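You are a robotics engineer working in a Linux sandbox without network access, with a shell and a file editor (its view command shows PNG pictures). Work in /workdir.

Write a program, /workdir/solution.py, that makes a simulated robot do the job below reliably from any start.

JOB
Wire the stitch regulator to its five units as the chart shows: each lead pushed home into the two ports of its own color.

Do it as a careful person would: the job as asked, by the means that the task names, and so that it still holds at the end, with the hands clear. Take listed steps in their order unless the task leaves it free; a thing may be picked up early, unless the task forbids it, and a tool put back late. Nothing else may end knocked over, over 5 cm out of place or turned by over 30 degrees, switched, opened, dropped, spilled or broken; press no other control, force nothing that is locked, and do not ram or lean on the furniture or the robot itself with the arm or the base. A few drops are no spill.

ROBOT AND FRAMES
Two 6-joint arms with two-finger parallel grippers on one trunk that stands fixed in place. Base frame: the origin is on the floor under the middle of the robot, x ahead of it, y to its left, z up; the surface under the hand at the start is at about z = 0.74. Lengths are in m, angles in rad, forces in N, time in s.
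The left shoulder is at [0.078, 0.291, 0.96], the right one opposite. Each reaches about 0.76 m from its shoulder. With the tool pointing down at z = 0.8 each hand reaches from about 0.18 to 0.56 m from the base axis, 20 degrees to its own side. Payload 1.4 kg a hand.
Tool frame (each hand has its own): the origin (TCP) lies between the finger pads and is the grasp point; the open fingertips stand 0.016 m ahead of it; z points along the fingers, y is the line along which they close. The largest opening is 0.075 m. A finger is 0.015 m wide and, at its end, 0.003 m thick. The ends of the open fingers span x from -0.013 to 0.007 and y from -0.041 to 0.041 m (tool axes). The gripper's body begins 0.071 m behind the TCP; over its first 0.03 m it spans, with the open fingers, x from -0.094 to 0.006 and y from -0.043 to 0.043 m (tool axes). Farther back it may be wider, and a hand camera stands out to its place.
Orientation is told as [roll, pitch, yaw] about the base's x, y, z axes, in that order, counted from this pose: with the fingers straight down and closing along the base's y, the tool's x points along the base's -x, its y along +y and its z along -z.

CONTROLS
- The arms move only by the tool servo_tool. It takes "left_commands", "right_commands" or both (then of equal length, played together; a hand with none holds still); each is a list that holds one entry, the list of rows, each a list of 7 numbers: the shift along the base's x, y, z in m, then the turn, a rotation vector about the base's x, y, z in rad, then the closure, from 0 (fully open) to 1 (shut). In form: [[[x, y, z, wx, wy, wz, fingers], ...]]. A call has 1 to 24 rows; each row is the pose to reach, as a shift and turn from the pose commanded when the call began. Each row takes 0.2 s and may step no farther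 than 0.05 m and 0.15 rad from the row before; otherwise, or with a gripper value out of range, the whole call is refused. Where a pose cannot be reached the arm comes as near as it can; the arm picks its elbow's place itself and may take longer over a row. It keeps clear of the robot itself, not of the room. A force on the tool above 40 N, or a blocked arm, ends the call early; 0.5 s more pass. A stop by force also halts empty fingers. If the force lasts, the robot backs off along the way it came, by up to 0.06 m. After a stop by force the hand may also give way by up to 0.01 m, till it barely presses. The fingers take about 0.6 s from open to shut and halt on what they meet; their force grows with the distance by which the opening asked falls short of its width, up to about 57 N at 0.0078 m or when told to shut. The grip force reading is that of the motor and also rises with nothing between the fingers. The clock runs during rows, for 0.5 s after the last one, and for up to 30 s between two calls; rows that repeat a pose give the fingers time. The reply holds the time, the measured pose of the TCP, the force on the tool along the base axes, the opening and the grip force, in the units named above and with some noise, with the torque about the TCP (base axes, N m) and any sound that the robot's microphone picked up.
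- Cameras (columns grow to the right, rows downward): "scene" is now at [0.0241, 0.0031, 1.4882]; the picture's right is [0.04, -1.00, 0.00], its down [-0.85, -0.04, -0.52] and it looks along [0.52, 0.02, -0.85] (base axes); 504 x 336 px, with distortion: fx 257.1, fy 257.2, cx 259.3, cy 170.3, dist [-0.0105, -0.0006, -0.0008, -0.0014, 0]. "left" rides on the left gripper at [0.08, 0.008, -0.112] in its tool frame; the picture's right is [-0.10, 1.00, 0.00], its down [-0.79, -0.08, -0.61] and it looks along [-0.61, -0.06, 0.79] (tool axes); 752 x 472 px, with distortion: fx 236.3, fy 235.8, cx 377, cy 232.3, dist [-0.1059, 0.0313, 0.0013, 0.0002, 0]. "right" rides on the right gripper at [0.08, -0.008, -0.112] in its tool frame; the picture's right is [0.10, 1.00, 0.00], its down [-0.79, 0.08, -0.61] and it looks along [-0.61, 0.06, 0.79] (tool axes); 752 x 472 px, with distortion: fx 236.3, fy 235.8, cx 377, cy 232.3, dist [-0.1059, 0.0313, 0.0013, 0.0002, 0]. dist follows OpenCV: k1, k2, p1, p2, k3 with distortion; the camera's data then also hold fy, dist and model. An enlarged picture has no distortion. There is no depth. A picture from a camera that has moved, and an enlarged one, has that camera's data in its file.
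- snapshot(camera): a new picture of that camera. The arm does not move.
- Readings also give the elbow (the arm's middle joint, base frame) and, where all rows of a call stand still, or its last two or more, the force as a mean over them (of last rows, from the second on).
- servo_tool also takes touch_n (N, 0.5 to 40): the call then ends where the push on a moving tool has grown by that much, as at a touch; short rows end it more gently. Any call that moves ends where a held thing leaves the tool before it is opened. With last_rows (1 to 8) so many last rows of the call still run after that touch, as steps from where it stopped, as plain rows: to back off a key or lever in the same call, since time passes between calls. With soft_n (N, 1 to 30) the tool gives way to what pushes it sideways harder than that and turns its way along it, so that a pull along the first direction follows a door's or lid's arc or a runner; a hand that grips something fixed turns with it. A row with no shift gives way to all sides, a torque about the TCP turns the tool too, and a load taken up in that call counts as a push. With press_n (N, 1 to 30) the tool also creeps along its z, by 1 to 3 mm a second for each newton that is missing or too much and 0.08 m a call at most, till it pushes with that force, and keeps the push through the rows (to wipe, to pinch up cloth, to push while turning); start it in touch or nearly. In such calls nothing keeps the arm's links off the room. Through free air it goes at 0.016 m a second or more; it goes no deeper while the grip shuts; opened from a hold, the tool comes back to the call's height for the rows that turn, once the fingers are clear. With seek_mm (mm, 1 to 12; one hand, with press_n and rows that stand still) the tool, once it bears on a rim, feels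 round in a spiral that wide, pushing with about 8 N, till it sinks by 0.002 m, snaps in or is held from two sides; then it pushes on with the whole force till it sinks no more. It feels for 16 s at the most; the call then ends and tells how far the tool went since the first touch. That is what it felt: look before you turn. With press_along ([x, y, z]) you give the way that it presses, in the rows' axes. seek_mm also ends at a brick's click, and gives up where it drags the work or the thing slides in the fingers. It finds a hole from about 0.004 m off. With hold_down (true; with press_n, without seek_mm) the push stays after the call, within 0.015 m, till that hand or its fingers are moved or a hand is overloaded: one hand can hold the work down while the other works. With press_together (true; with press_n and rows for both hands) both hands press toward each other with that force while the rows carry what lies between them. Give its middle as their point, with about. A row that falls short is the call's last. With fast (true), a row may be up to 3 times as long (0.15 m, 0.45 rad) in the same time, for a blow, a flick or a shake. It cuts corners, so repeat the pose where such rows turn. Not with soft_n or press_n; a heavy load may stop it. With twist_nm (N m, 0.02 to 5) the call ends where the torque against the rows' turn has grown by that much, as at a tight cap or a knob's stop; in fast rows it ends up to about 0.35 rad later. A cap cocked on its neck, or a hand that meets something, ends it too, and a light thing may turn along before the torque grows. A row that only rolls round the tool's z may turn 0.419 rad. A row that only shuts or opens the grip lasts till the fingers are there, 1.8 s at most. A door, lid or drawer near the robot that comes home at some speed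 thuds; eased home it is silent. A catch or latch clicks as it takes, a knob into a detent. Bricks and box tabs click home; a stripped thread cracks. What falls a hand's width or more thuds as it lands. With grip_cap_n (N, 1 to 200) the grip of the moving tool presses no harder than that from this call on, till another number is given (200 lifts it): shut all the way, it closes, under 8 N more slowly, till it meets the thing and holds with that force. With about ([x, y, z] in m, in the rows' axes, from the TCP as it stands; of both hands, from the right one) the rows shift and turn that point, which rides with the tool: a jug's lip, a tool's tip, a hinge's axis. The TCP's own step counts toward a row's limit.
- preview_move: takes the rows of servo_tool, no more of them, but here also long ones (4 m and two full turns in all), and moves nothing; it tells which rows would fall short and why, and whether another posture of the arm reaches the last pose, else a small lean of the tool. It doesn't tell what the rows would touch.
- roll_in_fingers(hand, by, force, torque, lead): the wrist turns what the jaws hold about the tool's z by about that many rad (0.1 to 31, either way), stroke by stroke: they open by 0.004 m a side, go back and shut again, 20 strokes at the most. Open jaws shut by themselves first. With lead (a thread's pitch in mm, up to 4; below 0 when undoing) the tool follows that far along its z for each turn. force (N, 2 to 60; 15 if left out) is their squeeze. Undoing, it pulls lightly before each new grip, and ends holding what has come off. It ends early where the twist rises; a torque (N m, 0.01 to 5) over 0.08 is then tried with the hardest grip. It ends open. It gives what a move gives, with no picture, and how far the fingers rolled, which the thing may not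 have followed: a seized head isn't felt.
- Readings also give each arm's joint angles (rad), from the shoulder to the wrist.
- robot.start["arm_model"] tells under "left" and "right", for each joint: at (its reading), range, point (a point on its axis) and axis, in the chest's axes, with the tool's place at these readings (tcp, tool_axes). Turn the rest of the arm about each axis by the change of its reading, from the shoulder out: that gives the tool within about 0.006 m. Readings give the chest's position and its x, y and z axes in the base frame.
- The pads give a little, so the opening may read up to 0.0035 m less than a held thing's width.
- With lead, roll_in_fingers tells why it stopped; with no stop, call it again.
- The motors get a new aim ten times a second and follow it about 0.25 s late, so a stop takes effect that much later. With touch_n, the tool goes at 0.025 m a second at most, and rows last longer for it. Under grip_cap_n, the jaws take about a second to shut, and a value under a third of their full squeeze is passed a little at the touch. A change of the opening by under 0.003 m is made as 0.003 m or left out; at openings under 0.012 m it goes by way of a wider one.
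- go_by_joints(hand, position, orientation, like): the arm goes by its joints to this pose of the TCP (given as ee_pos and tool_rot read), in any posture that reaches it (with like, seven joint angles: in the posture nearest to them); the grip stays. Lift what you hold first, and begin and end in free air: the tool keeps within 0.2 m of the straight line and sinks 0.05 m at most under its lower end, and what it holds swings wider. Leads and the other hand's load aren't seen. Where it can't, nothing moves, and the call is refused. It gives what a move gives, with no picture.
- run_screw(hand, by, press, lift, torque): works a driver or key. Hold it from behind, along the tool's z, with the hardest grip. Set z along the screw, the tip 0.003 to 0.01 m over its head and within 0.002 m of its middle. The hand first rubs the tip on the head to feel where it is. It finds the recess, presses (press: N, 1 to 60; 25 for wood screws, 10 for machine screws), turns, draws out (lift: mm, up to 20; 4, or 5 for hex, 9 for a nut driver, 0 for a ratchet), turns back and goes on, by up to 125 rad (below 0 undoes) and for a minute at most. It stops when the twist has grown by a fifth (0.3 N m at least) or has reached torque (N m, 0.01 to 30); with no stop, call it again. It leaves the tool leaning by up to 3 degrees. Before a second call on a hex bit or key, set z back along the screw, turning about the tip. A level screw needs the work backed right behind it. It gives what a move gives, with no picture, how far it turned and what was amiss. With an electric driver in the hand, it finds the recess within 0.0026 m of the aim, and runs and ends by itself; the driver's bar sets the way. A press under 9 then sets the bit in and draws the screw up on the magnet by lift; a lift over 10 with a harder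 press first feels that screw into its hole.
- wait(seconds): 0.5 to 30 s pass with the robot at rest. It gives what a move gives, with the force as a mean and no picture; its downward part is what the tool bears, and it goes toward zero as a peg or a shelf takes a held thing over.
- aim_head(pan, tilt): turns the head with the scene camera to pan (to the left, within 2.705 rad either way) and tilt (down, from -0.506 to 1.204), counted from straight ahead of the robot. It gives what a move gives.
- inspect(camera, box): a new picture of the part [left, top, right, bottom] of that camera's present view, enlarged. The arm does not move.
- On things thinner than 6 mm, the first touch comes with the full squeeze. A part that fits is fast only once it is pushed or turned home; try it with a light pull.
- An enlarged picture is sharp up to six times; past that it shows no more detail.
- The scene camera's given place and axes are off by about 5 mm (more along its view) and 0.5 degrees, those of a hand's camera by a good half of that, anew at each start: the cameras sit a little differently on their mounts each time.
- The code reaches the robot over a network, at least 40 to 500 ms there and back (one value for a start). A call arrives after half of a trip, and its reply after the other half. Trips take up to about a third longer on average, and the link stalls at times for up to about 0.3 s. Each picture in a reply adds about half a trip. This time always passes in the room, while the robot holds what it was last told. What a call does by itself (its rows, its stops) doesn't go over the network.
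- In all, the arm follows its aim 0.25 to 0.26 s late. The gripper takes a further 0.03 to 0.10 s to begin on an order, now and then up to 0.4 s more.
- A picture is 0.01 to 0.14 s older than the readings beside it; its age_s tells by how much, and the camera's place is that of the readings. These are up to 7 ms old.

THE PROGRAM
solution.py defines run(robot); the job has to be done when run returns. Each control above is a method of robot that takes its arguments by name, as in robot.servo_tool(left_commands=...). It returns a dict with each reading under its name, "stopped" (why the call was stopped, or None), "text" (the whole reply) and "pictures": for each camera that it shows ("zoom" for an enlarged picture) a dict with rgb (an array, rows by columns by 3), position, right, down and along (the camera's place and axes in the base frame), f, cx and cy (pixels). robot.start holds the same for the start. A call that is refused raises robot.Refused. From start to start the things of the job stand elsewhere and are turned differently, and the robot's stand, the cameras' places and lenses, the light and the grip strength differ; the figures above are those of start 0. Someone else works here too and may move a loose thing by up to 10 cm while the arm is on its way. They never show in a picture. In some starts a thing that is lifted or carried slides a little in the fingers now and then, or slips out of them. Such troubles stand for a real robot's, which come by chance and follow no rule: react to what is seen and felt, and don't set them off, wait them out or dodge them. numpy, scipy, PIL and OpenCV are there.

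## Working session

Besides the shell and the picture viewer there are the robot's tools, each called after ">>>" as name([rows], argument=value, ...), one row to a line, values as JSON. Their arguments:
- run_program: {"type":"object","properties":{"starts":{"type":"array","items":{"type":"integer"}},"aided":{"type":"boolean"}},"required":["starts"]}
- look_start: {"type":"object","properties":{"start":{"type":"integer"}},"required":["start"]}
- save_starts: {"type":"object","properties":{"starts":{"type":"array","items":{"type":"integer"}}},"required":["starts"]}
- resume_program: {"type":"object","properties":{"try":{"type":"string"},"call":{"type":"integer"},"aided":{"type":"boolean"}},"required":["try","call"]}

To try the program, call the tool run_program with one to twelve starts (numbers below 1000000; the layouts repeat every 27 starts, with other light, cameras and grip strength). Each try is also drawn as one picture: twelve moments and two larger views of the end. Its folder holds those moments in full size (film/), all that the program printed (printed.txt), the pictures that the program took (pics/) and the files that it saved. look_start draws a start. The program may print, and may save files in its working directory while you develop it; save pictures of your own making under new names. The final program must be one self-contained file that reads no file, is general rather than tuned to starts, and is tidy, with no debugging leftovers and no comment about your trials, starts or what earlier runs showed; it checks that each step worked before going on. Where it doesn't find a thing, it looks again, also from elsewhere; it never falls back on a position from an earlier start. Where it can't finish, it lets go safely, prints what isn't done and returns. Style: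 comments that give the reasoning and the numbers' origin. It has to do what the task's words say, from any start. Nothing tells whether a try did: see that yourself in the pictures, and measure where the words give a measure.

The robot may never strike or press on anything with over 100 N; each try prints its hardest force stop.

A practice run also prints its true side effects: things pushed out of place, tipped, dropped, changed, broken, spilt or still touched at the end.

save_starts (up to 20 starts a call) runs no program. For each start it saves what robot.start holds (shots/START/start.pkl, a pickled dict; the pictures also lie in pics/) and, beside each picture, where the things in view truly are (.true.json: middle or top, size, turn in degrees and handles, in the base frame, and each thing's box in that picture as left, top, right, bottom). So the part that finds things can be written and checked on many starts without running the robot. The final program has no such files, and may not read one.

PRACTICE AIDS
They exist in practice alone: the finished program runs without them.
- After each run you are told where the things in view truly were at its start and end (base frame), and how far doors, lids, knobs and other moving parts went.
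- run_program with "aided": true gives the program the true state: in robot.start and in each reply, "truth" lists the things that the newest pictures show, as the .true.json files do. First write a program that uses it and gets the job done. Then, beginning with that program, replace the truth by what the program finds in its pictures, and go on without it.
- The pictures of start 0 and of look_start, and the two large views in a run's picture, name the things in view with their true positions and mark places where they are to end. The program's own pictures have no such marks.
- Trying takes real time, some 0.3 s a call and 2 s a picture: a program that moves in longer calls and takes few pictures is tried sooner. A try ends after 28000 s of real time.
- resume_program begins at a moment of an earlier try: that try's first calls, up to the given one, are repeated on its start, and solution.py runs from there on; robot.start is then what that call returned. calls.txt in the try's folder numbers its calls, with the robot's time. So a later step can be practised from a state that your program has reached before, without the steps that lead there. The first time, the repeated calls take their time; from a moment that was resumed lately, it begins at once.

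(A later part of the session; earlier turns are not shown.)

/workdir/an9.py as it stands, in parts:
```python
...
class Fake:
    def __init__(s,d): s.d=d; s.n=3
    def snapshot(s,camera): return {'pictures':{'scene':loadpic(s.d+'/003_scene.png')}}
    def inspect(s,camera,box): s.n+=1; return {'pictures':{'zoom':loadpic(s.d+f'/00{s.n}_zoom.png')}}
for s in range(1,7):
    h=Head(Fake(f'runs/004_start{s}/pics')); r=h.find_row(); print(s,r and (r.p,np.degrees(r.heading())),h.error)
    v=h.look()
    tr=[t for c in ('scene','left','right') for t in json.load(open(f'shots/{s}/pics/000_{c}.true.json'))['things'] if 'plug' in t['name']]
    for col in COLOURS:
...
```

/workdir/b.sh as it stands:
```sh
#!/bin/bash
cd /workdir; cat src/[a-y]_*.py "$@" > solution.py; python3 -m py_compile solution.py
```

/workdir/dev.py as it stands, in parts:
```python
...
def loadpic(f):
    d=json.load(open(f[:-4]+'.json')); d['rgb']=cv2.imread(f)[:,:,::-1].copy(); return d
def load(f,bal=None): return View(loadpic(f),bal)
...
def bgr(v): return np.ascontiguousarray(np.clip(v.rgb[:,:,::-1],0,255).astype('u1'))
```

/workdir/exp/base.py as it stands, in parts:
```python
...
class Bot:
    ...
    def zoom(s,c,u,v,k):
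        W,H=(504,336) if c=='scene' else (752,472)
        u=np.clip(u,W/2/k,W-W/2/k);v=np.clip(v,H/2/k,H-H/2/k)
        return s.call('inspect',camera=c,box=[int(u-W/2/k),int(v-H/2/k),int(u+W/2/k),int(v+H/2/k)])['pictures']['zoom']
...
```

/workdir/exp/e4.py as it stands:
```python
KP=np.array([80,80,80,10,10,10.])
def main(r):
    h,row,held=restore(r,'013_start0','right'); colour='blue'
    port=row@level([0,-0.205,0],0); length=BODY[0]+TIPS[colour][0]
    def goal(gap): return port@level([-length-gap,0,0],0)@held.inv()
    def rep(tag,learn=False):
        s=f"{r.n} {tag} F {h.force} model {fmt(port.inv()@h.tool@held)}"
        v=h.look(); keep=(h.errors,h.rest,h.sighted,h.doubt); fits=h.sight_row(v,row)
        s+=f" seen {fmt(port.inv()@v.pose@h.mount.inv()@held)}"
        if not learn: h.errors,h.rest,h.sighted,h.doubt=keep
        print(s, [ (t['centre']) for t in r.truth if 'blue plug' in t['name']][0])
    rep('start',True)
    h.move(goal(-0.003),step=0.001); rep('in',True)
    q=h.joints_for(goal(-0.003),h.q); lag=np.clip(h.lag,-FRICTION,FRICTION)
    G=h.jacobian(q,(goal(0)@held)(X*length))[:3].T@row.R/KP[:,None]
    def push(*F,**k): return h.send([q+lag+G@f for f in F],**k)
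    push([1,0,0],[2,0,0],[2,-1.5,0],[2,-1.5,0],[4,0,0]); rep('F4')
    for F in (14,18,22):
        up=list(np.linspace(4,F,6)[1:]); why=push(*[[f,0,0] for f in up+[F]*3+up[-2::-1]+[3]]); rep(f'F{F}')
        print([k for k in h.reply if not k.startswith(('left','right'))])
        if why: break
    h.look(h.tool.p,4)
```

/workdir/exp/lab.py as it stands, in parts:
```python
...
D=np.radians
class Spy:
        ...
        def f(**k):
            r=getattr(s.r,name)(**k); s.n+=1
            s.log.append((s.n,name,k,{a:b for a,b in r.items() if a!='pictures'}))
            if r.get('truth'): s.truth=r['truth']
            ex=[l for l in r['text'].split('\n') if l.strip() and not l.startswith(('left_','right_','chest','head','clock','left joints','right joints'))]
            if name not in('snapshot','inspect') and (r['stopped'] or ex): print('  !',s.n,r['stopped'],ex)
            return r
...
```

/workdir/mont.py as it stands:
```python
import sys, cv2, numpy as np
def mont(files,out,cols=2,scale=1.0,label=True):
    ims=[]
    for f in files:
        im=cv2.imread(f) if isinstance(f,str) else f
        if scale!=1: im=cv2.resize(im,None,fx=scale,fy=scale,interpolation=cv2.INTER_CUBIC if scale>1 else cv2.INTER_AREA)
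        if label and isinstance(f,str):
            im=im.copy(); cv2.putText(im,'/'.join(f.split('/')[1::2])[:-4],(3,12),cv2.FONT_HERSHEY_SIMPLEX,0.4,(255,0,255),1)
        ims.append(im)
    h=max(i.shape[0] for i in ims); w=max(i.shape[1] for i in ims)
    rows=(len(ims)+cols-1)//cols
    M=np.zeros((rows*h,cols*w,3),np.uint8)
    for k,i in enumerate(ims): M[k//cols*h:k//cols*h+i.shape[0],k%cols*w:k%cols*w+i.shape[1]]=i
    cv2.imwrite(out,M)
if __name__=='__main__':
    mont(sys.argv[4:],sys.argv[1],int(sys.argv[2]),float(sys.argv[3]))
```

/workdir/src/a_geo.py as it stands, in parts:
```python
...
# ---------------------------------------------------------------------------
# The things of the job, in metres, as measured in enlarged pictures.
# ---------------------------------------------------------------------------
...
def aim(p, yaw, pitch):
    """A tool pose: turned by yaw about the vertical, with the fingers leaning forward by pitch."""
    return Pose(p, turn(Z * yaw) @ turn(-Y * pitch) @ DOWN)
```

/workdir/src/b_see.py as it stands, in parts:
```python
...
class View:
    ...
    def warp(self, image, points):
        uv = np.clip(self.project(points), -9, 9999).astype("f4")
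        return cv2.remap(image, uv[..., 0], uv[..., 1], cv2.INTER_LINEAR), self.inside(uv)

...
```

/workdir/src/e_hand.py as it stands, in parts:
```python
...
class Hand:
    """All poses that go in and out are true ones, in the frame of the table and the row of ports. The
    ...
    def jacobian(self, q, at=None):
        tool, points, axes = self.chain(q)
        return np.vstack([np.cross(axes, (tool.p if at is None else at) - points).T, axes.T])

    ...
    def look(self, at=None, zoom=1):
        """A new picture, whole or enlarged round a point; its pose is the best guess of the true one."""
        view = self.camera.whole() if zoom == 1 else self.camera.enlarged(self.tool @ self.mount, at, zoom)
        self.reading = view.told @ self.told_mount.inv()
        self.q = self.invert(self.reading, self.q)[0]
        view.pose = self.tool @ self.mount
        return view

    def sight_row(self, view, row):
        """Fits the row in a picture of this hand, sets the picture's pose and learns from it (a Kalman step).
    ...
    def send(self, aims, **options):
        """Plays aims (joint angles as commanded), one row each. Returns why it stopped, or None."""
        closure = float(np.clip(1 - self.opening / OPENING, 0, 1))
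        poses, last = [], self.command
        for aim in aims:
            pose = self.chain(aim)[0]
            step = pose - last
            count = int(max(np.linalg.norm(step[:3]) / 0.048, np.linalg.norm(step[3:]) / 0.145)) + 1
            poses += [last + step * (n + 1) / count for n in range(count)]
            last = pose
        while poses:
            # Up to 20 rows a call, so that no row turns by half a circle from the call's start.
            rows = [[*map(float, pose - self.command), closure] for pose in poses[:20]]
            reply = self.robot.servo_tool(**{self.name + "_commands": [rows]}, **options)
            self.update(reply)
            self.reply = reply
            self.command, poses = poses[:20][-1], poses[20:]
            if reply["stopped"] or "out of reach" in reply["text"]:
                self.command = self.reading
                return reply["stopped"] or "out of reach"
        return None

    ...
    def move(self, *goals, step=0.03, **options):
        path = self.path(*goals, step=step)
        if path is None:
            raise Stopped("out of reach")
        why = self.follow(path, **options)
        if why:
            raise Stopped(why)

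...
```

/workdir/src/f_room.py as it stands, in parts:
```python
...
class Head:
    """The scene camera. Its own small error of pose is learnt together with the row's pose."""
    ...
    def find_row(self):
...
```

```bash
cd /workdir && python3 - <<'EOF'
s=open('exp/e4.py').read()
s=s.replace("    def goal(gap)","""    L=Hand(r,'left',r.start['arm_model']['left'])
    L.move(aim(row([-0.11,0.03,0.05]),0,D(25))); v=L.look(); print(L.sight_row(v,row))
    L.opening=0.0
    L.move(aim([0.44,-0.01,0.83],D(-115),D(35)),aim([0.46,-0.01,0.785],D(-115),D(38))); L.look()
    def goal(gap)""")
s=s.replace("    def push(*F,**k): return h.send([q+lag+G@f for f in F],**k)","""    M=h.jacobian(q)[3:].T@row.R/KP[:,None]
    def push(*F,**k): return h.send([q+lag+G@f[:3]+(M@f[3:] if len(f)>3 else 0) for f in F],**k)""")
a=s.index("    for F in (14,18,22)")
s=s[:a]+'''    for F,w in ((16,0),(16,1),(24,1),(30,1)):
        up=[[f,0,0] for f in np.linspace(4,F,int(F/4.5)+1)[1:]]
        hold=[[F,0,0,0,0.25*w*a,0.25*w*b] for a,b in ((1,0),(0,1),(-1,0),(0,-1),(1,0),(0,1),(-1,0),(0,0))]
        why=push(*(up+hold+up[-2::-1]+[[3,0,0]])); rep(f'F{F} w{w}')
        L.look(port([-0.015,0,0.01]),6)
        if why: break
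'''
open('exp/e4.py','w').write(s)
s=open('src/e_hand.py').read()
s=s.replace("poses[:20][-1], poses[20:]","poses[:24][-1], poses[24:]").replace("poses[:20]]","poses[:24]]")
open('src/e_hand.py','w').write(s)
EOF
./b.sh exp/lab.py exp/e4.py
```

```text
(no output)
```

>>> resume_program(try="013_start0", call=48, aided=true)

```text
start 0: the program ran to its end; ended at 97 s after 21 calls; force stops 0; side effects: sr blue lead a is still touched; picture: runs/019_start0/film.png
truly, at the start (base frame, m): black lead middle [0.439, 0.34, 0.743]; black plug middle [0.357, 0.412, 0.747], turned 72.0 degrees; black plug middle [0.33, 0.332, 0.747], turned 72.0 degrees; yellow lead middle [0.517, 0.195, 0.743]; yellow plug middle [0.426, 0.207, 0.747], turned 121.0 degrees; yellow plug middle [0.47, 0.135, 0.747], turned 121.0 degrees; green lead middle [0.534, 0.041, 0.754]; green plug middle [0.492, 0.065, 0.747], turned 84.0 degrees; green plug middle [0.484, -0.018, 0.747], turned 84.0 degrees; blue lead middle [0.423, -0.13, 0.743]; blue plug middle [0.334, -0.068, 0.747], turned 78.0 degrees; blue plug middle [0.316, -0.15, 0.747], turned 78.0 degrees; red lead middle [0.494, -0.267, 0.743]; red plug middle [0.389, -0.3, 0.747], turned 126.0 degrees; red plug middle [0.439, -0.368, 0.747], turned 126.0 degrees
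truly, at the end (base frame, m): black plug middle [0.357, 0.412, 0.747], turned 72.0 degrees; yellow lead middle [0.517, 0.195, 0.743]; yellow plug middle [0.426, 0.207, 0.747], turned 121.0 degrees; yellow plug middle [0.47, 0.135, 0.747], turned 121.0 degrees; green lead middle [0.534, 0.041, 0.754]; green plug middle [0.492, 0.065, 0.747], turned 84.0 degrees; green plug middle [0.484, -0.018, 0.747], turned 84.0 degrees; blue lead middle [0.395, -0.219, 0.753]; blue plug middle [0.528, -0.155, 0.782], turned -90.0 degrees; blue plug middle [0.299, -0.144, 0.747], turned 18.0 degrees; red lead middle [0.494, -0.267, 0.743]; red plug middle [0.389, -0.3, 0.747], turned 126.0 degrees; red plug middle [0.439, -0.368, 0.747], turned 126.0 degrees; wiring chart middle [0.792, 0.095, 0.873], turned -101.0 degrees
[ 8 16 16  6 16 16  8 16  9  0]
4 start F [ 4.5  1.8 -2.2] model [-30.1  -2.7  -6.7] [-0.6  0.9 -0.1] seen [-29.5  -3.1  -7.4] [-0.5  1.1  0.1] [0.515, -0.158, 0.775]
6 in F [-0.8 -0.6  0. ] model [-24.2   0.1  -0. ] [ 0.1  0.7 -0.1] seen [-24.7   0.7   0.1] [-0.1  0.6  0.1] [0.52, -0.154, 0.782]
8 F4 F [-5.8 -1.5 -2.4] model [-22.1  -2.6   1.2] [-0.1  0.2 -0.3] seen [-24.2   0.6   0.3] [-0.1  0.5  0.1] [0.521, -0.154, 0.782]
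10 F16 w0 F [-2.3 -0.4 -1.4] model [-20.7  -1.9   0.8] [ 0.1 -0.1 -0.4] seen [-22.1   0.1  -0. ] [ 0.2  0.1 -0. ] [0.523, -0.155, 0.782]
13 F16 w1 F [ 0.8  0.6 -5. ] model [-18.6  -2.4   1. ] [ 0.1 -0.4 -0.4] seen [-20.1  -0.   -0.1] [ 0.  -0.3 -0. ] [0.525, -0.155, 0.782]
  ! 16 None ['heard: snap']
16 F24 w1 F [ 1.1  0.9 -2.7] model [-14.7  -0.5   0.8] [ 0.3 -1.2 -0.4] seen [-15.5   0.1  -0.3] [ 0.2 -1.  -0.2] [0.529, -0.155, 0.782]
  ! 19 stopped in row 9 (right hand): the arm was blocked; the commanded pose is now the measured one ['stops so far: 1', 'stopped in row 9 (right hand): the arm was blocked; the commanded pose is now the measured one']
19 F30 w1 F [-3.  -0.6 -3.9] model [-16.2  -3.6   0.3] [ 0.5 -0.3 -0.5] seen [-17.   -0.3   0. ] [ 0.6 -0.3 -0.1] [0.528, -0.155, 0.782]
```

```bash
cd /workdir && python3 - <<'EOF'
from dev import *
zs=sorted(glob.glob('runs/019_start0/pics/*zoom.png'))
mont([cv2.imread(f)[80:330,100:600] for f in zs[-4:]],'pics/m.png',2)
L,_=pickle.load(open('runs/019_start0/log.pkl','rb'))
print({k:v for k,v in L[15][3].items() if k not in('truth','text') and not k.startswith(('left','right'))}); print(L[15][3]['text'][-120:])
EOF
```

```text
{'stopped': None, 'clock': 91.7, 'chest position': [0.0001, -0.0002, 0.9599], 'chest axes': [[1.0, 0.0, 0.0], [0.0, 1.0, 0.0], [0.0, 0.0, 1.0]], 'head pan, tilt': [0.0, 0.948], 'heard': 'snap'}
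0.0002, 0.9599]
chest axes: [[1.0, 0.0, 0.0], [0.0, 1.0, 0.0], [0.0, 0.0, 1.0]]
head pan, tilt: [0.0, 0.948]
heard: snap
```

View /workdir/pics/m.png

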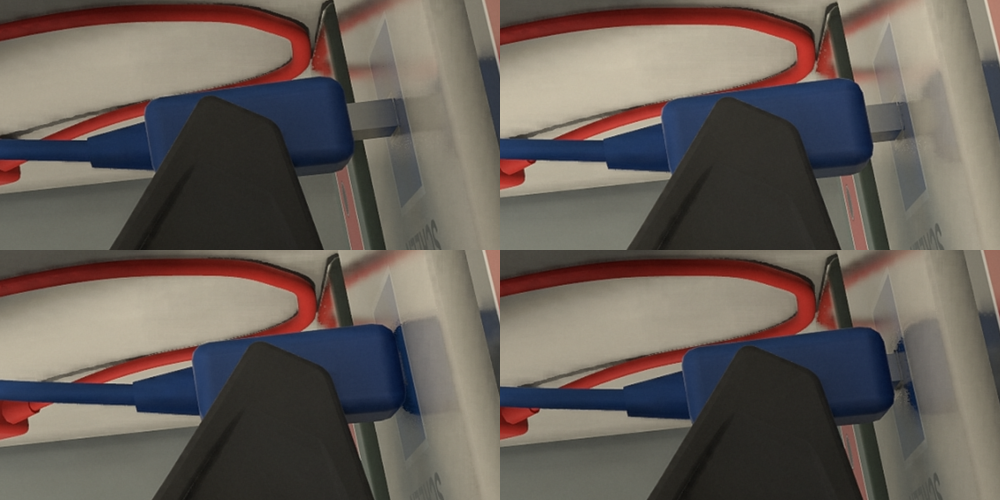

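```bash
cd /workdir && cat > an12.py <<'EOF'
from dev import *
class Fake:
    def __init__(s,d): s.d=d; s.n=3
    def snapshot(s,camera): return {'pictures':{'scene':loadpic(s.d+'/003_scene.png')}}
    def inspect(s,camera,box): s.n+=1; return {'pictures':{'zoom':loadpic(s.d+f'/00{s.n}_zoom.png')}}
ims=[]
for s in (1,3,4,6):
    h=Head(Fake(f'runs/004_start{s}/pics')); r=h.find_row(); v=h.look()
    ys,xs=np.meshgrid(np.arange(0.8,-0.75,-0.002),np.arange(0.15,-0.5,-0.002))
    im,_=v.warp(bgr(v),r(np.stack([xs,ys,0*xs-0.042],-1)))
    for y in np.arange(-0.7,0.8,0.1):
        u=int((0.8-y)/0.002); cv2.line(im,(u,0),(u,999),(255,255,0),1); cv2.putText(im,f'{y:.1f}',(u+2,10),0,0.35,(0,0,255))
    for x in np.arange(-0.4,0.15,0.1):
        u=int((0.15-x)/0.002); cv2.line(im,(0,u),(999,u),(255,255,0),1); cv2.putText(im,f'{x:.1f}',(2,u-2),0,0.35,(0,0,255))
    ims.append(im)
mont(ims,'pics/m.png',2)
for s in range(14):
    T={t['name']+str(t['centre']):t for c in ('scene','left','right') for t in json.load(open(f'shots/{s}/pics/000_{c}.true.json'))['things']}
    print(s,[(t['name'],t['centre'],t.get('size')) for t in T.values() if 'plug' not in t['name'] and 'lead' not in t['name']])
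EOF
python3 an12.py | cut -c1-330
```

```text
0 []
1 []
2 []
3 [('wiring chart', [0.731, -0.133, 0.873], [0.42, 0.193, 0.265])]
4 []
5 []
6 [('wiring chart', [0.745, 0.169, 0.873], [0.42, 0.193, 0.265])]
7 []
8 []
9 []
10 []
11 []
12 []
13 []
```

View /workdir/pics/m.png

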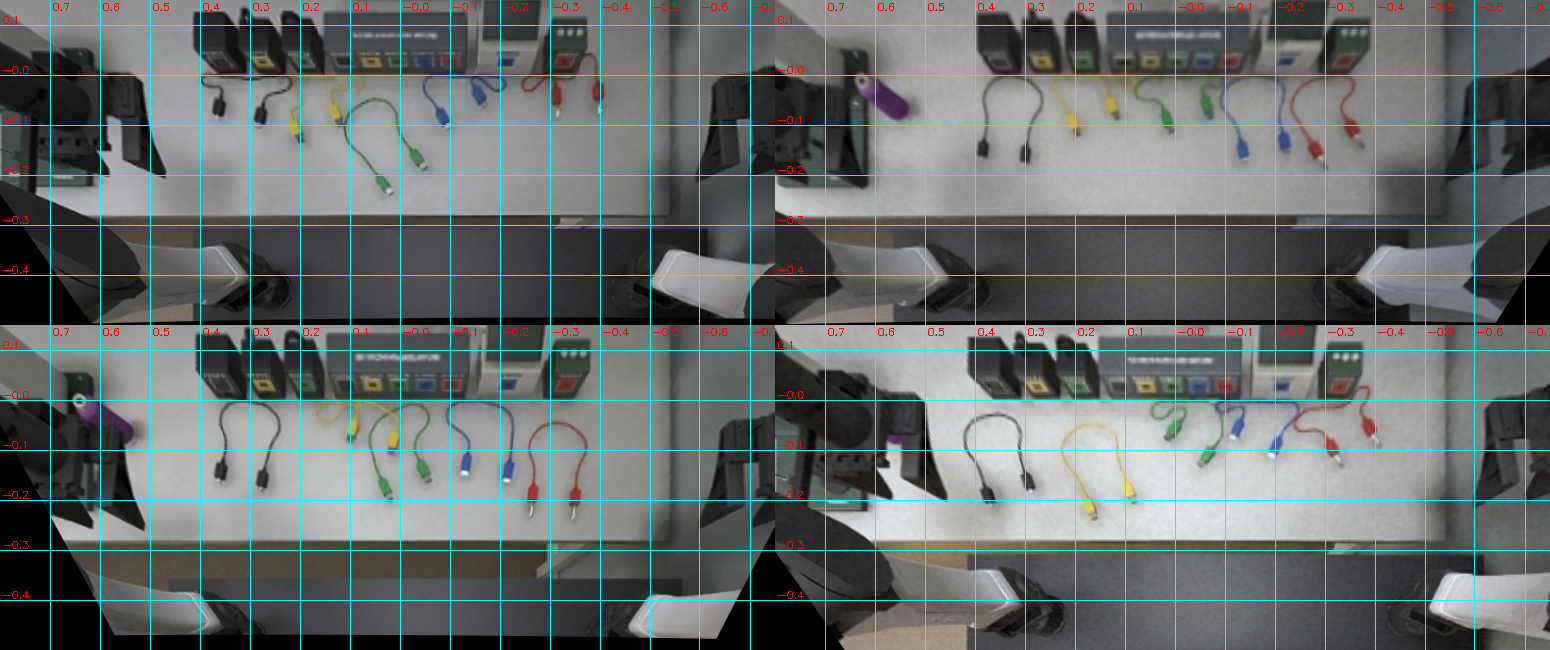

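```bash
cd /workdir && ls && wc -l src/* exp/* && cat b.sh && cat src/a_geo.py src/b_see.py
```

```text
__pycache__
an1.py
an10.py
an11.py
an12.py
an2.py
an3.py
an4.py
an5.py
an6.py
an7.py
an8.py
an9.py
b.sh
ba.py
dev.py
exp
kin.py
mont.py
pics
runs
shots
solution.py
src
start0
vis0.py
   77 src/a_geo.py
  187 src/b_see.py
  156 src/c_plug.py
   52 src/d_fingers.py
  207 src/e_hand.py
   48 src/f_room.py
   89 exp/base.py
   23 exp/e1.py
   25 exp/e2.py
   80 exp/e3.py
   28 exp/e4.py
   28 exp/lab.py
 1000 total
#!/bin/bash
cd /workdir; cat src/[a-y]_*.py "$@" > solution.py; python3 -m py_compile solution.py
import itertools

import cv2
import numpy as np
from scipy.linalg import block_diag
from scipy.ndimage import gaussian_filter1d, map_coordinates
from scipy.spatial.transform import Rotation

# ---------------------------------------------------------------------------
# The things of the job, in metres, as measured in enlarged pictures.
# ---------------------------------------------------------------------------
TABLE = 0.74
# The units stand fixed in one row. Each port: its colour and its place along the row,
# counted to the left from the regulator's middle port.
PORTS = [("black", 0.335), ("yellow", 0.255), ("green", 0.178),
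         ("black", 0.100), ("yellow", 0.050), ("green", 0.0), ("blue", -0.050), ("red", -0.100),
         ("blue", -0.205), ("red", -0.315)]
PORT_Z = TABLE + 0.042
PLATE = np.array([0.01505, 0.01355])        # half width and height of a port's plate, inside its white frame
COLOURS = ["black", "yellow", "green", "blue", "red"]

X, Y, Z = np.eye(3)
DOWN = np.diag([-1.0, 1.0, -1.0])           # the tool's axes at roll = pitch = yaw = 0


def turn(vector):
    return cv2.Rodrigues(np.asarray(vector, float))[0]


def turn_of(matrix):
    return Rotation.from_matrix(matrix).as_rotvec()


def unit(vector):
    return vector / np.linalg.norm(vector, axis=-1, keepdims=True)


def wrap(angle):
    return (angle + np.pi) % (2 * np.pi) - np.pi


class Pose:
    """A place p and axes R (as columns). Small changes are 6 numbers: a shift and a turn about p."""

    def __init__(self, p, R):
        self.p, self.R = np.array(p, float), np.array(R, float)

    def __matmul__(self, other):
        return Pose(self.p + self.R @ other.p, self.R @ other.R)

    def __call__(self, points):
        return np.asarray(points) @ self.R.T + self.p

    def __sub__(self, other):
        return np.r_[self.p - other.p, turn_of(self.R @ other.R.T)]

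    def __add__(self, change):
        return Pose(self.p + change[:3], turn(change[3:]) @ self.R)

    def shifted(self, shift):
        return Pose(self.p + shift, self.R)

    def inv(self):
        return Pose(-self.R.T @ self.p, self.R.T)

    def heading(self):
        return np.arctan2(self.R[1, 0], self.R[0, 0])


def level(p, heading):
    return Pose(p, turn(Z * heading))



def aim(p, yaw, pitch):
    """A tool pose: turned by yaw about the vertical, with the fingers leaning forward by pitch."""
    return Pose(p, turn(Z * yaw) @ turn(-Y * pitch) @ DOWN)

# ---------------------------------------------------------------------------
# Pictures
# ---------------------------------------------------------------------------
# Each colour's hue and half width of hue (degrees), and the saturation that it has at least.
HUES = {"yellow": (52, 26, 0.33), "green": (128, 42, 0.24), "blue": (218, 38, 0.3), "red": (356, 28, 0.35)}


class View:
    """A picture with its lens, and the camera's pose (axes: right, down, along)."""

    def __init__(self, picture, balance=None):
        rgb = np.asarray(picture["rgb"], "f4")[..., :3]
        if balance is None:
            # The light parts of a whole picture are mostly table, which is taken as grey.
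            light = rgb.min(2)
            table = np.median(rgb[light >= np.percentile(light, 75)], axis=0) + 1
            balance = table.mean() / table
        self.rgb, self.balance = rgb * balance, balance
        u, _, v = np.linalg.svd(np.array([picture["right"], picture["down"], picture["along"]], float).T)
        self.told = self.pose = Pose(picture["position"], u @ v)
        self.f = np.array([picture["f"], picture.get("fy", picture["f"])], float)
        self.centre = np.array([picture["cx"], picture["cy"]]) - 0.5     # given from the pixels' corners
        self.dist = np.array(picture.get("dist", np.zeros(5)), float)
        self.maps = {}

    def project(self, points, pose=None):
        pose = pose or self.pose
        seen = (np.asarray(points) - pose.p) @ pose.R
        depth = np.maximum(seen[..., 2], 1e-3)
        a, b = seen[..., 0] / depth, seen[..., 1] / depth
        k1, k2, p1, p2, _ = self.dist
        r = a * a + b * b
        gain = 1 + r * (k1 + r * k2) if k2 >= 0 else 1 + k1 * np.minimum(r, 4) + k2 * np.minimum(r, 4) ** 2
        return np.stack([a * gain + 2 * p1 * a * b + p2 * (r + 2 * a * a),
                         b * gain + p1 * (r + 2 * b * b) + 2 * p2 * a * b], -1) * self.f + self.centre

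    def inside(self, uv, margin=1):
        height, width = self.rgb.shape[:2]
        return ((uv > margin) & (uv < np.array([width, height]) - 1 - margin)).all(-1)

    def warp(self, image, points):
        uv = np.clip(self.project(points), -9, 9999).astype("f4")
        return cv2.remap(image, uv[..., 0], uv[..., 1], cv2.INTER_LINEAR), self.inside(uv)

    def map(self, name):
        """'white': the weakest channel. A colour's name: 0 to 1, how much each pixel has that colour."""
        if name not in self.maps:
            rgb = cv2.GaussianBlur(self.rgb, (0, 0), 0.6)
            if name == "white":
                value = rgb.min(2)
            else:
                # Saturation and hue, so that shade matters little; the 25 keeps the grain of dark parts out.
                strength = (rgb.max(2) - rgb.min(2)) / (rgb.max(2) + 25)
                hue, width, full = HUES[name]
                off = np.abs((cv2.cvtColor(rgb, cv2.COLOR_RGB2HSV)[..., 0] - hue + 180) % 360 - 180)
                value = np.clip(1.5 * strength / full - 0.5, 0, 1) * np.clip((width - off) / 10, 0, 1)
            self.maps[name] = value
        return self.maps[name]


class Camera:
    def __init__(self, robot, name):
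        self.robot, self.name, self.lens = robot, name, None

    def whole(self):
        picture = self.robot.snapshot(camera=self.name)["pictures"][self.name]
        self.lens = View(picture, self.lens and self.lens.balance)
        return self.lens

    def enlarged(self, pose, at, zoom):
        """An enlarged picture round a point, for a camera that now has this pose."""
        size = np.array(self.lens.rgb.shape[1::-1])
        half = size / (2 * zoom)
        middle = np.clip(self.lens.project(at, pose), half, size - half)
        box = [int(v) for v in (*(middle - half), *(middle + half))]
        return View(self.robot.inspect(camera=self.name, box=box)["pictures"]["zoom"], self.lens.balance)


def sample(image, uv):
    return map_coordinates(image, [uv[..., 1], uv[..., 0]], order=1, mode="nearest")


def solve(residual, spread, information, start=None, steps=6):
    """Robust Gauss-Newton. residual(x) has errors of about spread, with outliers; x has the prior mean 0
    and the given information matrix. Returns x, the data's own information and the last residuals."""
    x = np.zeros(len(information)) if start is None else np.array(start, float)
    for _ in range(steps):
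        r = residual(x)
        J = np.stack([residual(x + d) - r for d in np.eye(len(x)) * 1e-6], 1) / 1e-6
        weight = 1 / (spread ** 2 + r ** 2)
        H = J.T @ (J * weight[:, None])
        x = x - np.linalg.solve(H + information, J.T @ (weight * r) + information @ x)
    return x, H, residual(x)


def information_of(*deviations):
    return np.diag(1 / np.hstack(deviations) ** 2)


def strongest(profiles, offsets):
    """Where each profile peaks (between its samples, by a parabola), and how high."""
    rows = np.arange(len(profiles))
    k = profiles[:, 1:-1].argmax(1) + 1
    a, b, c = profiles[rows, k - 1], profiles[rows, k], profiles[rows, k + 1]
    between = np.clip(0.5 * (a - c) / np.minimum(a - 2 * b + c, -1e-9), -1, 1)
    return offsets[k] + between * (offsets[1] - offsets[0]), np.where((b >= a) & (b >= c), b, 0)


# ---------------------------------------------------------------------------
# The row of ports. Its frame: origin in the regulator's middle port, x into the ports, y along the row.
# ---------------------------------------------------------------------------
def plate_spots(view, row, reach):
    """The middles of the coloured plates, each sought within reach of where it is expected."""
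    step = 0.001
    span = np.arange(-reach - 0.02, reach + 0.02 + step / 2, step)
    a, b = np.abs(np.meshgrid(*[np.arange(-0.02, 0.02 + step / 2, step)] * 2))
    ring = ((a < PLATE[0]) & (b < PLATE[1]) & ((a > 0.006) | (b > 0.004))).astype("f4")
    pattern = ring / ring.sum() - (1 - ring) / (1 - ring).sum()
    points, spots = [], []
    for colour, along in PORTS:
        if colour == "black":
            continue
        ys, zs = np.meshgrid(span + along, span)
        flat, _ = view.warp(view.map(colour), row(np.stack([0 * ys, ys, zs], -1)))
        _, score, _, (i, k) = cv2.minMaxLoc(cv2.matchTemplate(flat, pattern, cv2.TM_CCORR))
        if score > 0.45:
            points.append(row([0, along, 0]))
            spots.append(view.project(row([0, along + i * step - reach, k * step - reach])))
    return np.array(points), np.array(spots)


def frame_edges(view, row, pose, reach):
    """Points on the inner edge of the plates' white frames: the model's point, the pixel found for it,
    the edge's normal there, and 2 * port + (1 if upright). Only edges with the plate's colour inside and
    white outside count."""
    t = np.linspace(-0.85, 0.85, 8)
    sides = [((s, u), (s, 0)) for s in (-1, 1) for u in t] + [((u, s), (0, s)) for s in (-1, 1) for u in t]
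    spot = np.array([[0, along + a * PLATE[0], b * PLATE[1]] for _, along in PORTS for (a, b), _ in sides])
    out = np.array([[0, a, b] for _ in PORTS for _, (a, b) in sides], float)
    port = np.repeat(np.arange(len(PORTS)), len(sides))
    offsets = np.arange(-reach, reach + 1e-9, 0.0001)
    uv = view.project(row(spot[:, None] + offsets[:, None] * out[:, None]), pose)
    white = view.map("white")
    found, rise = strongest(gaussian_filter1d(sample(white, uv), 2, axis=1, order=1), offsets)

    def pixel(shift):
        return view.project(row(spot + (found + shift)[:, None] * out), pose)

    edge, inner, line = pixel(0), pixel(-0.0017), pixel(0.0006)
    good = view.inside(uv).all(1) & (rise > 0) & (sample(white, line) > 1.25 * sample(white, inner) + 8)
    good &= np.linalg.norm(edge - inner, axis=1) > 0.7
    colours = np.array([colour for colour, _ in PORTS])[port]
    for colour in COLOURS[1:]:
        has = sample(view.map(colour), inner) > 0.3
        good &= np.where(colours == colour, has, ~has | (colours != "black"))
    good &= (colours != "black") | (sample(white, pixel(0.0026)) < 0.8 * sample(white, line))
    tangent = view.project(row(spot + found[:, None] * out + 1e-3 * np.cross(out, X)), pose) - edge
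    normal = unit(tangent[:, ::-1] * [1, -1] + 1e-9)
    normal *= np.sign((normal * (edge - inner)).sum(1, keepdims=True))
    return row(spot)[good], edge[good], normal[good], (2 * port + (out[:, 1] != 0))[good]


def fit_row(view, row, covariance, reach=0.0):
    """The camera's pose as the ports show it. Returns the change of view.pose, the picture's information
    on it and the number of edge points that fit at each port; None if too little of the row is seen."""
    prior = np.linalg.inv(covariance)
    change = np.zeros(6)
    if reach:
        points, spots = plate_spots(view, row, reach)
        if len(points):
            pixel = view.f[0] / np.linalg.norm(points - view.pose.p, axis=1)
            change, _, _ = solve(lambda x: ((view.project(points, view.pose + x) - spots) / pixel[:, None]).ravel(),
                                 0.002, prior, steps=12)
    # Blur draws the thin frame's inner edge inward; that shift, in pixels, is fitted as a seventh number.
    prior, change = block_diag(prior, 4.0 if view.dist.any() else 50.0), np.r_[change, 0]
    for band in (0.005, 0.003, 0.0015, 0.0012):
        points, edge, normal, kind = frame_edges(view, row, view.pose + change[:6], band)
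        if len(points) < 16:
            return None
        spread = max(0.35, 0.12 * band * view.f[0] / np.linalg.norm(points - view.pose.p, axis=1).min())
        change, H, error = solve(lambda x: ((view.project(points, view.pose + x[:6]) - edge) * normal).sum(1) - x[6],
                                 spread, prior, change, 4)
    fitting = np.abs(error) < 0.8
    fits = np.bincount(kind[fitting], minlength=2 * len(PORTS)).reshape(-1, 2).min(1)    # both ways, at each port
    information = H[:6, :6] - np.outer(H[:6, 6], H[6, :6]) / (H[6, 6] + prior[6, 6])
    return (change[:6], information, fits) if (fits >= 4).sum() >= 2 and fitting.mean() > 0.7 else None
```

```bash
cd /workdir && cat src/c_plug.py src/d_fingers.py
```

```text
# ---------------------------------------------------------------------------
# Plugs. A plug's frame: origin in the middle of its body, x toward its tip, z through its broad face.
# ---------------------------------------------------------------------------
BODY = np.array([0.015, 0.009, 0.0075])     # half sizes of the body, the same for all plugs
ROUNDING = 0.003                            # radius of the body's edges
BOOT = 0.010                                # length of the cone that leads the cable out
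# The metal tip: length, half width, half height. Black and red are round.
TIPS = {"black": (0.010, 0.0028, 0.0028), "yellow": (0.013, 0.0058, 0.004), "green": (0.013, 0.0058, 0.004),
        "blue": (0.009, 0.006, 0.0023), "red": (0.030, 0.0032, 0.0032)}
CORNERS = np.array(list(itertools.product((-1, 1), repeat=3)), float)


def tip_corners(colour):
    length, width, height = TIPS[colour]
    return CORNERS * [length / 2, width, height] + X * (BODY[0] + length / 2)


def boot_corners(length=BOOT):
    width = np.where(CORNERS[:, :1] > 0, 0.004, 0.0022)
    return CORNERS * (X * length / 2 + width * (Y + Z)) - X * (BODY[0] + length / 2)


def covered(uv, outline, margin=0.0):
    hull = cv2.convexHull(np.float32(outline))
    return np.array([cv2.pointPolygonTest(hull, (float(u), float(v)), True) > -margin for u, v in uv], bool)


def body_outline(eye):
    """Points of the body's outline seen from eye, with the outward direction and the edge's direction."""
    core = BODY - ROUNDING
    points, outs, alongs = [], [], []
    for axis in range(3):
        i, k = (axis + 1) % 3, (axis + 2) % 3
        for a, b in itertools.product((-1, 1), repeat=2):
            corner = np.zeros(3)
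            corner[i], corner[k] = a * core[i], b * core[k]
            along = np.eye(3)[axis]
            out = unit(np.cross(along, corner - eye))
            out *= np.sign(out[i] * a + out[k] * b)
            if min(out[i] * a, out[k] * b) < -0.02:
                continue                                # this edge does not lie on the outline
            for t in np.linspace(-core[axis], core[axis], int(core[axis] / 0.0006) + 1):
                points.append(corner + t * along + ROUNDING * out)
                outs.append(out)
                alongs.append(along)
    return np.array(points), np.array(outs), np.array(alongs)


def plug_edges(view, plug, colour, reach):
    """Points of the body's outline (plug frame), the pixels found for them and the normals there."""
    eye = plug.inv()(view.pose.p)
    points, outs, alongs = body_outline(eye)
    uv = view.project(plug(points))
    pixel = view.f[0] / np.linalg.norm(eye)
    free = ~covered(uv, view.project(plug(boot_corners(BOOT + 0.004))), 0.001 * pixel)
    if eye[0] > 0:
        free &= ~covered(uv, view.project(plug(tip_corners(colour))), 0.0005 * pixel)
    points, outs, alongs = points[free], outs[free], alongs[free]
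    offsets = np.arange(-reach, reach + 1e-9, 0.0001)
    lines = points[:, None] + offsets[:, None] * outs[:, None]
    # Each profile is the mean of three side by side, against the grain of the picture.
    uv = np.stack([view.project(plug(lines + s * alongs[:, None])) for s in (-0.0004, 0, 0.0004)])
    rgb = np.log(np.stack([sample(view.rgb[..., c], uv).mean(0) for c in range(3)], -1) + 15)
    slope = gaussian_filter1d(rgb, 1.5, axis=1, order=1)
    if colour == "black":
        has = None
        strength = np.abs(slope.mean(2))
        least = 0.012
    else:
        has = sample(view.map(colour), uv).mean(0)
        fall = np.maximum(-gaussian_filter1d(has, 2.5, axis=1, order=1), 0)
        strength = np.sqrt(np.linalg.norm(slope, axis=2) * fall)
        least = 0.025
    found, height = strongest(strength * np.exp(-0.5 * (offsets / reach) ** 2), offsets)
    edge = view.project(plug(points + found[:, None] * outs))
    tangent = view.project(plug(points + found[:, None] * outs + 1e-3 * alongs)) - edge
    good = view.inside(uv[1]).all(1) & (height > least)
    return points[good], edge[good], unit(tangent[:, ::-1] * [1, -1] + 1e-9)[good], len(points)


def fit_plug(view, plug, colour, deviations, bands=(0.003, 0.002, 0.001, 0.0007)):
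    """Refines a plug's pose on its outline. deviations: how far the pose may be off, along and about
    the plug's axes. Returns the pose, the share of the outline that fits, and the pose's covariance."""
    def moved(x):
        return plug @ Pose(x[:3], turn(x[3:]))

    prior = information_of(deviations)
    pixel = view.f[0] / np.linalg.norm(plug.p - view.pose.p)
    change = np.zeros(6)
    for band in bands:
        points, edge, normal, count = plug_edges(view, moved(change), colour, band)
        if len(points) < 10:
            return plug, 0.0, np.linalg.inv(prior)
        change, H, error = solve(lambda x: ((view.project(moved(x)(points)) - edge) * normal).sum(1),
                                 max(0.6, 0.2 * band * pixel), prior, change, 4)
    fit_plug.last = (points, edge, normal, error)
    return moved(change), (np.abs(error) < max(0.7, 0.0003 * pixel)).sum() / count, np.linalg.inv(H + prior)


def from_above(view, colour, xs, ys, z):
    """The picture laid onto a level plane: how much each spot has the lead's colour, and where it is in view."""
    grid = np.stack([*np.meshgrid(xs, ys), np.full((len(ys), len(xs)), z)], -1)
    if colour != "black":
        return view.warp(view.map(colour), grid)
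    # Black is what has no colour and is much darker than the table round it.
    light, seen = view.warp(view.rgb.max(2), grid)
    light[~seen] = np.median(light[seen]) if seen.any() else 1
    size = int(0.04 / (xs[1] - xs[0])) | 1
    ground = cv2.morphologyEx(cv2.blur(light, (3, 3)), cv2.MORPH_CLOSE, np.ones((size, size)))
    coloured, _ = view.warp(sum(view.map(other) for other in COLOURS[1:]), grid)
    return np.clip((0.85 - light / (ground + 1)) / 0.3, 0, 1) * np.clip(1 - 3 * coloured, 0, 1), seen


def find_plugs(view, colour, low, high, step=0.001):
    """Plugs of a colour that lie on the table between the corners low and high, as (score, pose), best first."""
    z = TABLE + BODY[2]
    margin = int(0.06 / step)
    xs, ys = [np.arange(a - margin * step, b + margin * step, step) for a, b in zip(low, high)]
    flat, _ = from_above(view, colour, xs, ys, z)
    disc = cv2.getStructuringElement(cv2.MORPH_ELLIPSE, (int(0.016 / step) | 1,) * 2).astype("f4")
    solid = cv2.GaussianBlur(cv2.filter2D(flat, -1, disc / disc.sum()), (0, 0), 0.004 / step)
    peaks = (solid == cv2.dilate(solid, disc.astype("u1"))) & (solid > 0.45)
    peaks = np.argwhere(peaks[margin:-margin, margin:-margin]) + margin
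    half, play = int(0.042 / step), int(0.012 / step)
    found = []
    for k, i in sorted(peaks, key=lambda peak: -solid[tuple(peak)])[:10]:
        middle = np.array([xs[i], ys[k], z])
        window = flat[k - half - play:k + half + play + 1, i - half - play:i + half + play + 1]

        def shape(plug, points):
            rays = plug(points) - view.pose.p
            spots = view.pose.p + rays * ((z - view.pose.p[2]) / rays[:, 2:])
            hull = cv2.convexHull(np.int32(np.round(((spots - middle)[:, :2] / step + half) * 16)))
            return cv2.fillConvexPoly(np.zeros((2 * half + 1,) * 2, "f4"), hull, 1, shift=4)

        best = (0, None)
        for heading in np.radians(np.arange(0, 360, 7.5)):
            plug = level(middle, heading)
            # The body has the colour and the ring round it has not. The boot and the cable's start,
            # against the same spot before the tip, tell back from front.
            body = shape(plug, CORNERS * (BODY - 0.001))
            tail = shape(plug, boot_corners(BOOT + 0.008) * [1, 0.8, 0.5]) * (1 - body)
            nose = shape(plug, boot_corners(BOOT + 0.008) * [-1, 0.8, 0.5]) * (1 - body)
            ring = shape(plug, CORNERS * (BODY + [0.004, 0.004, 0])) * (1 - shape(plug, CORNERS * BODY)) * (1 - tail)
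            pattern = sum(weight * part / max(part.sum(), 1)
                          for weight, part in ((0.75, body), (-0.75, ring), (0.25, tail), (-0.25, nose)))
            _, score, _, spot = cv2.minMaxLoc(cv2.matchTemplate(window, pattern.astype("f4"), cv2.TM_CCORR))
            if score > best[0]:
                best = (score, plug.shifted(np.r_[np.array(spot) - play, 0] * step))
        if best[0] > 0.3:
            found.append(best)
    found.sort(key=lambda item: -item[0])
    return [item for n, item in enumerate(found)
            if all(np.linalg.norm(item[1].p - other.p) > 0.016 for _, other in found[:n])]


# ---------------------------------------------------------------------------
# The hand's own fingers tell where its camera really sits.
# ---------------------------------------------------------------------------
OPENING = 0.075
FINGERTIP = np.array([0.0053, 0.0015, 0.0148])  # tool frame, of a shut finger: the corner that is nearest the camera


def finger_outline(side):
    """The open fingers' ends as their camera sees them: points and outward directions, tool frame.
    side is +1 for the left hand, whose camera sits toward the tool's +y, and -1 for the right."""
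    points, outs = [], []
    for sign in (1, -1):
        pad = 6.0 if sign == side else 7.2      # more of the far finger's pad is in view
        lines = [((5.5, -26), (1.2, -2)), ((0.4, -0.1), (-0.4, -0.1)), ((-2.2, -2.3), (-pad, -17.4))]   # mm
        for a, b in np.array(lines):
            t = np.linspace(0, 1, max(5, int(np.linalg.norm(b - a))))[:, None]
            flat, (dy, dz) = 0.001 * (a + t * (b - a)), unit(b - a)
            points.append((FINGERTIP + Y * OPENING / 2 + np.c_[0 * t, flat]) * [1, sign, 1])
            outs.append(np.tile([0, dz * sign, -dy], (len(t), 1)))
    return np.vstack(points), np.vstack(outs)


def fit_fingers(view, tool, side):
    """The true pose of the tool, given one that may be some mm off, and the share of the outline that fits."""
    points, outs = finger_outline(side)
    light = np.log(cv2.GaussianBlur(view.rgb.max(2), (0, 0), 0.7) + 15)

    def contrast(shifts):
        inner, outer = [sample(light, view.project(tool(shifts[:, None] + points + s * outs))) for s in (-0.001, 0.001)]
        return np.clip(outer - inner, 0, 0.5).mean(1)

    span = np.arange(-0.010, 0.0101, 0.0007)
    eye = unit(tool.inv()(view.pose.p))
    shifts = np.array([a * Y + b * unit(np.cross(Y, eye)) + c * eye for a in span for b in span for c in (-0.004, 0, 0.004)])
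    change = np.r_[shifts[contrast(shifts).argmax()], 0, 0, 0]

    def moved(x):
        return tool @ Pose(x[:3], turn(x[3:]))

    for band in (0.0015, 0.001, 0.0007):
        offsets = np.arange(-band, band + 1e-9, 0.0001)
        uv = view.project(moved(change)(points[:, None] + offsets[:, None] * outs[:, None]))
        found, rise = strongest(gaussian_filter1d(sample(light, uv), 1.5, axis=1, order=1), offsets)
        spot = points + found[:, None] * outs
        edge = view.project(moved(change)(spot))
        normal = unit((view.project(moved(change)(spot + 1e-3 * np.cross(outs, X))) - edge)[:, ::-1] * [1, -1])
        good = rise > 0.02
        change, _, error = solve(lambda x: ((view.project(moved(x)(points)) - edge) * normal).sum(1)[good], 0.6,
                                 information_of([0.004] * 3, [0.001] * 3), change, 4)
    return moved(change), (np.abs(error) < 1.0).sum() / len(points)
```

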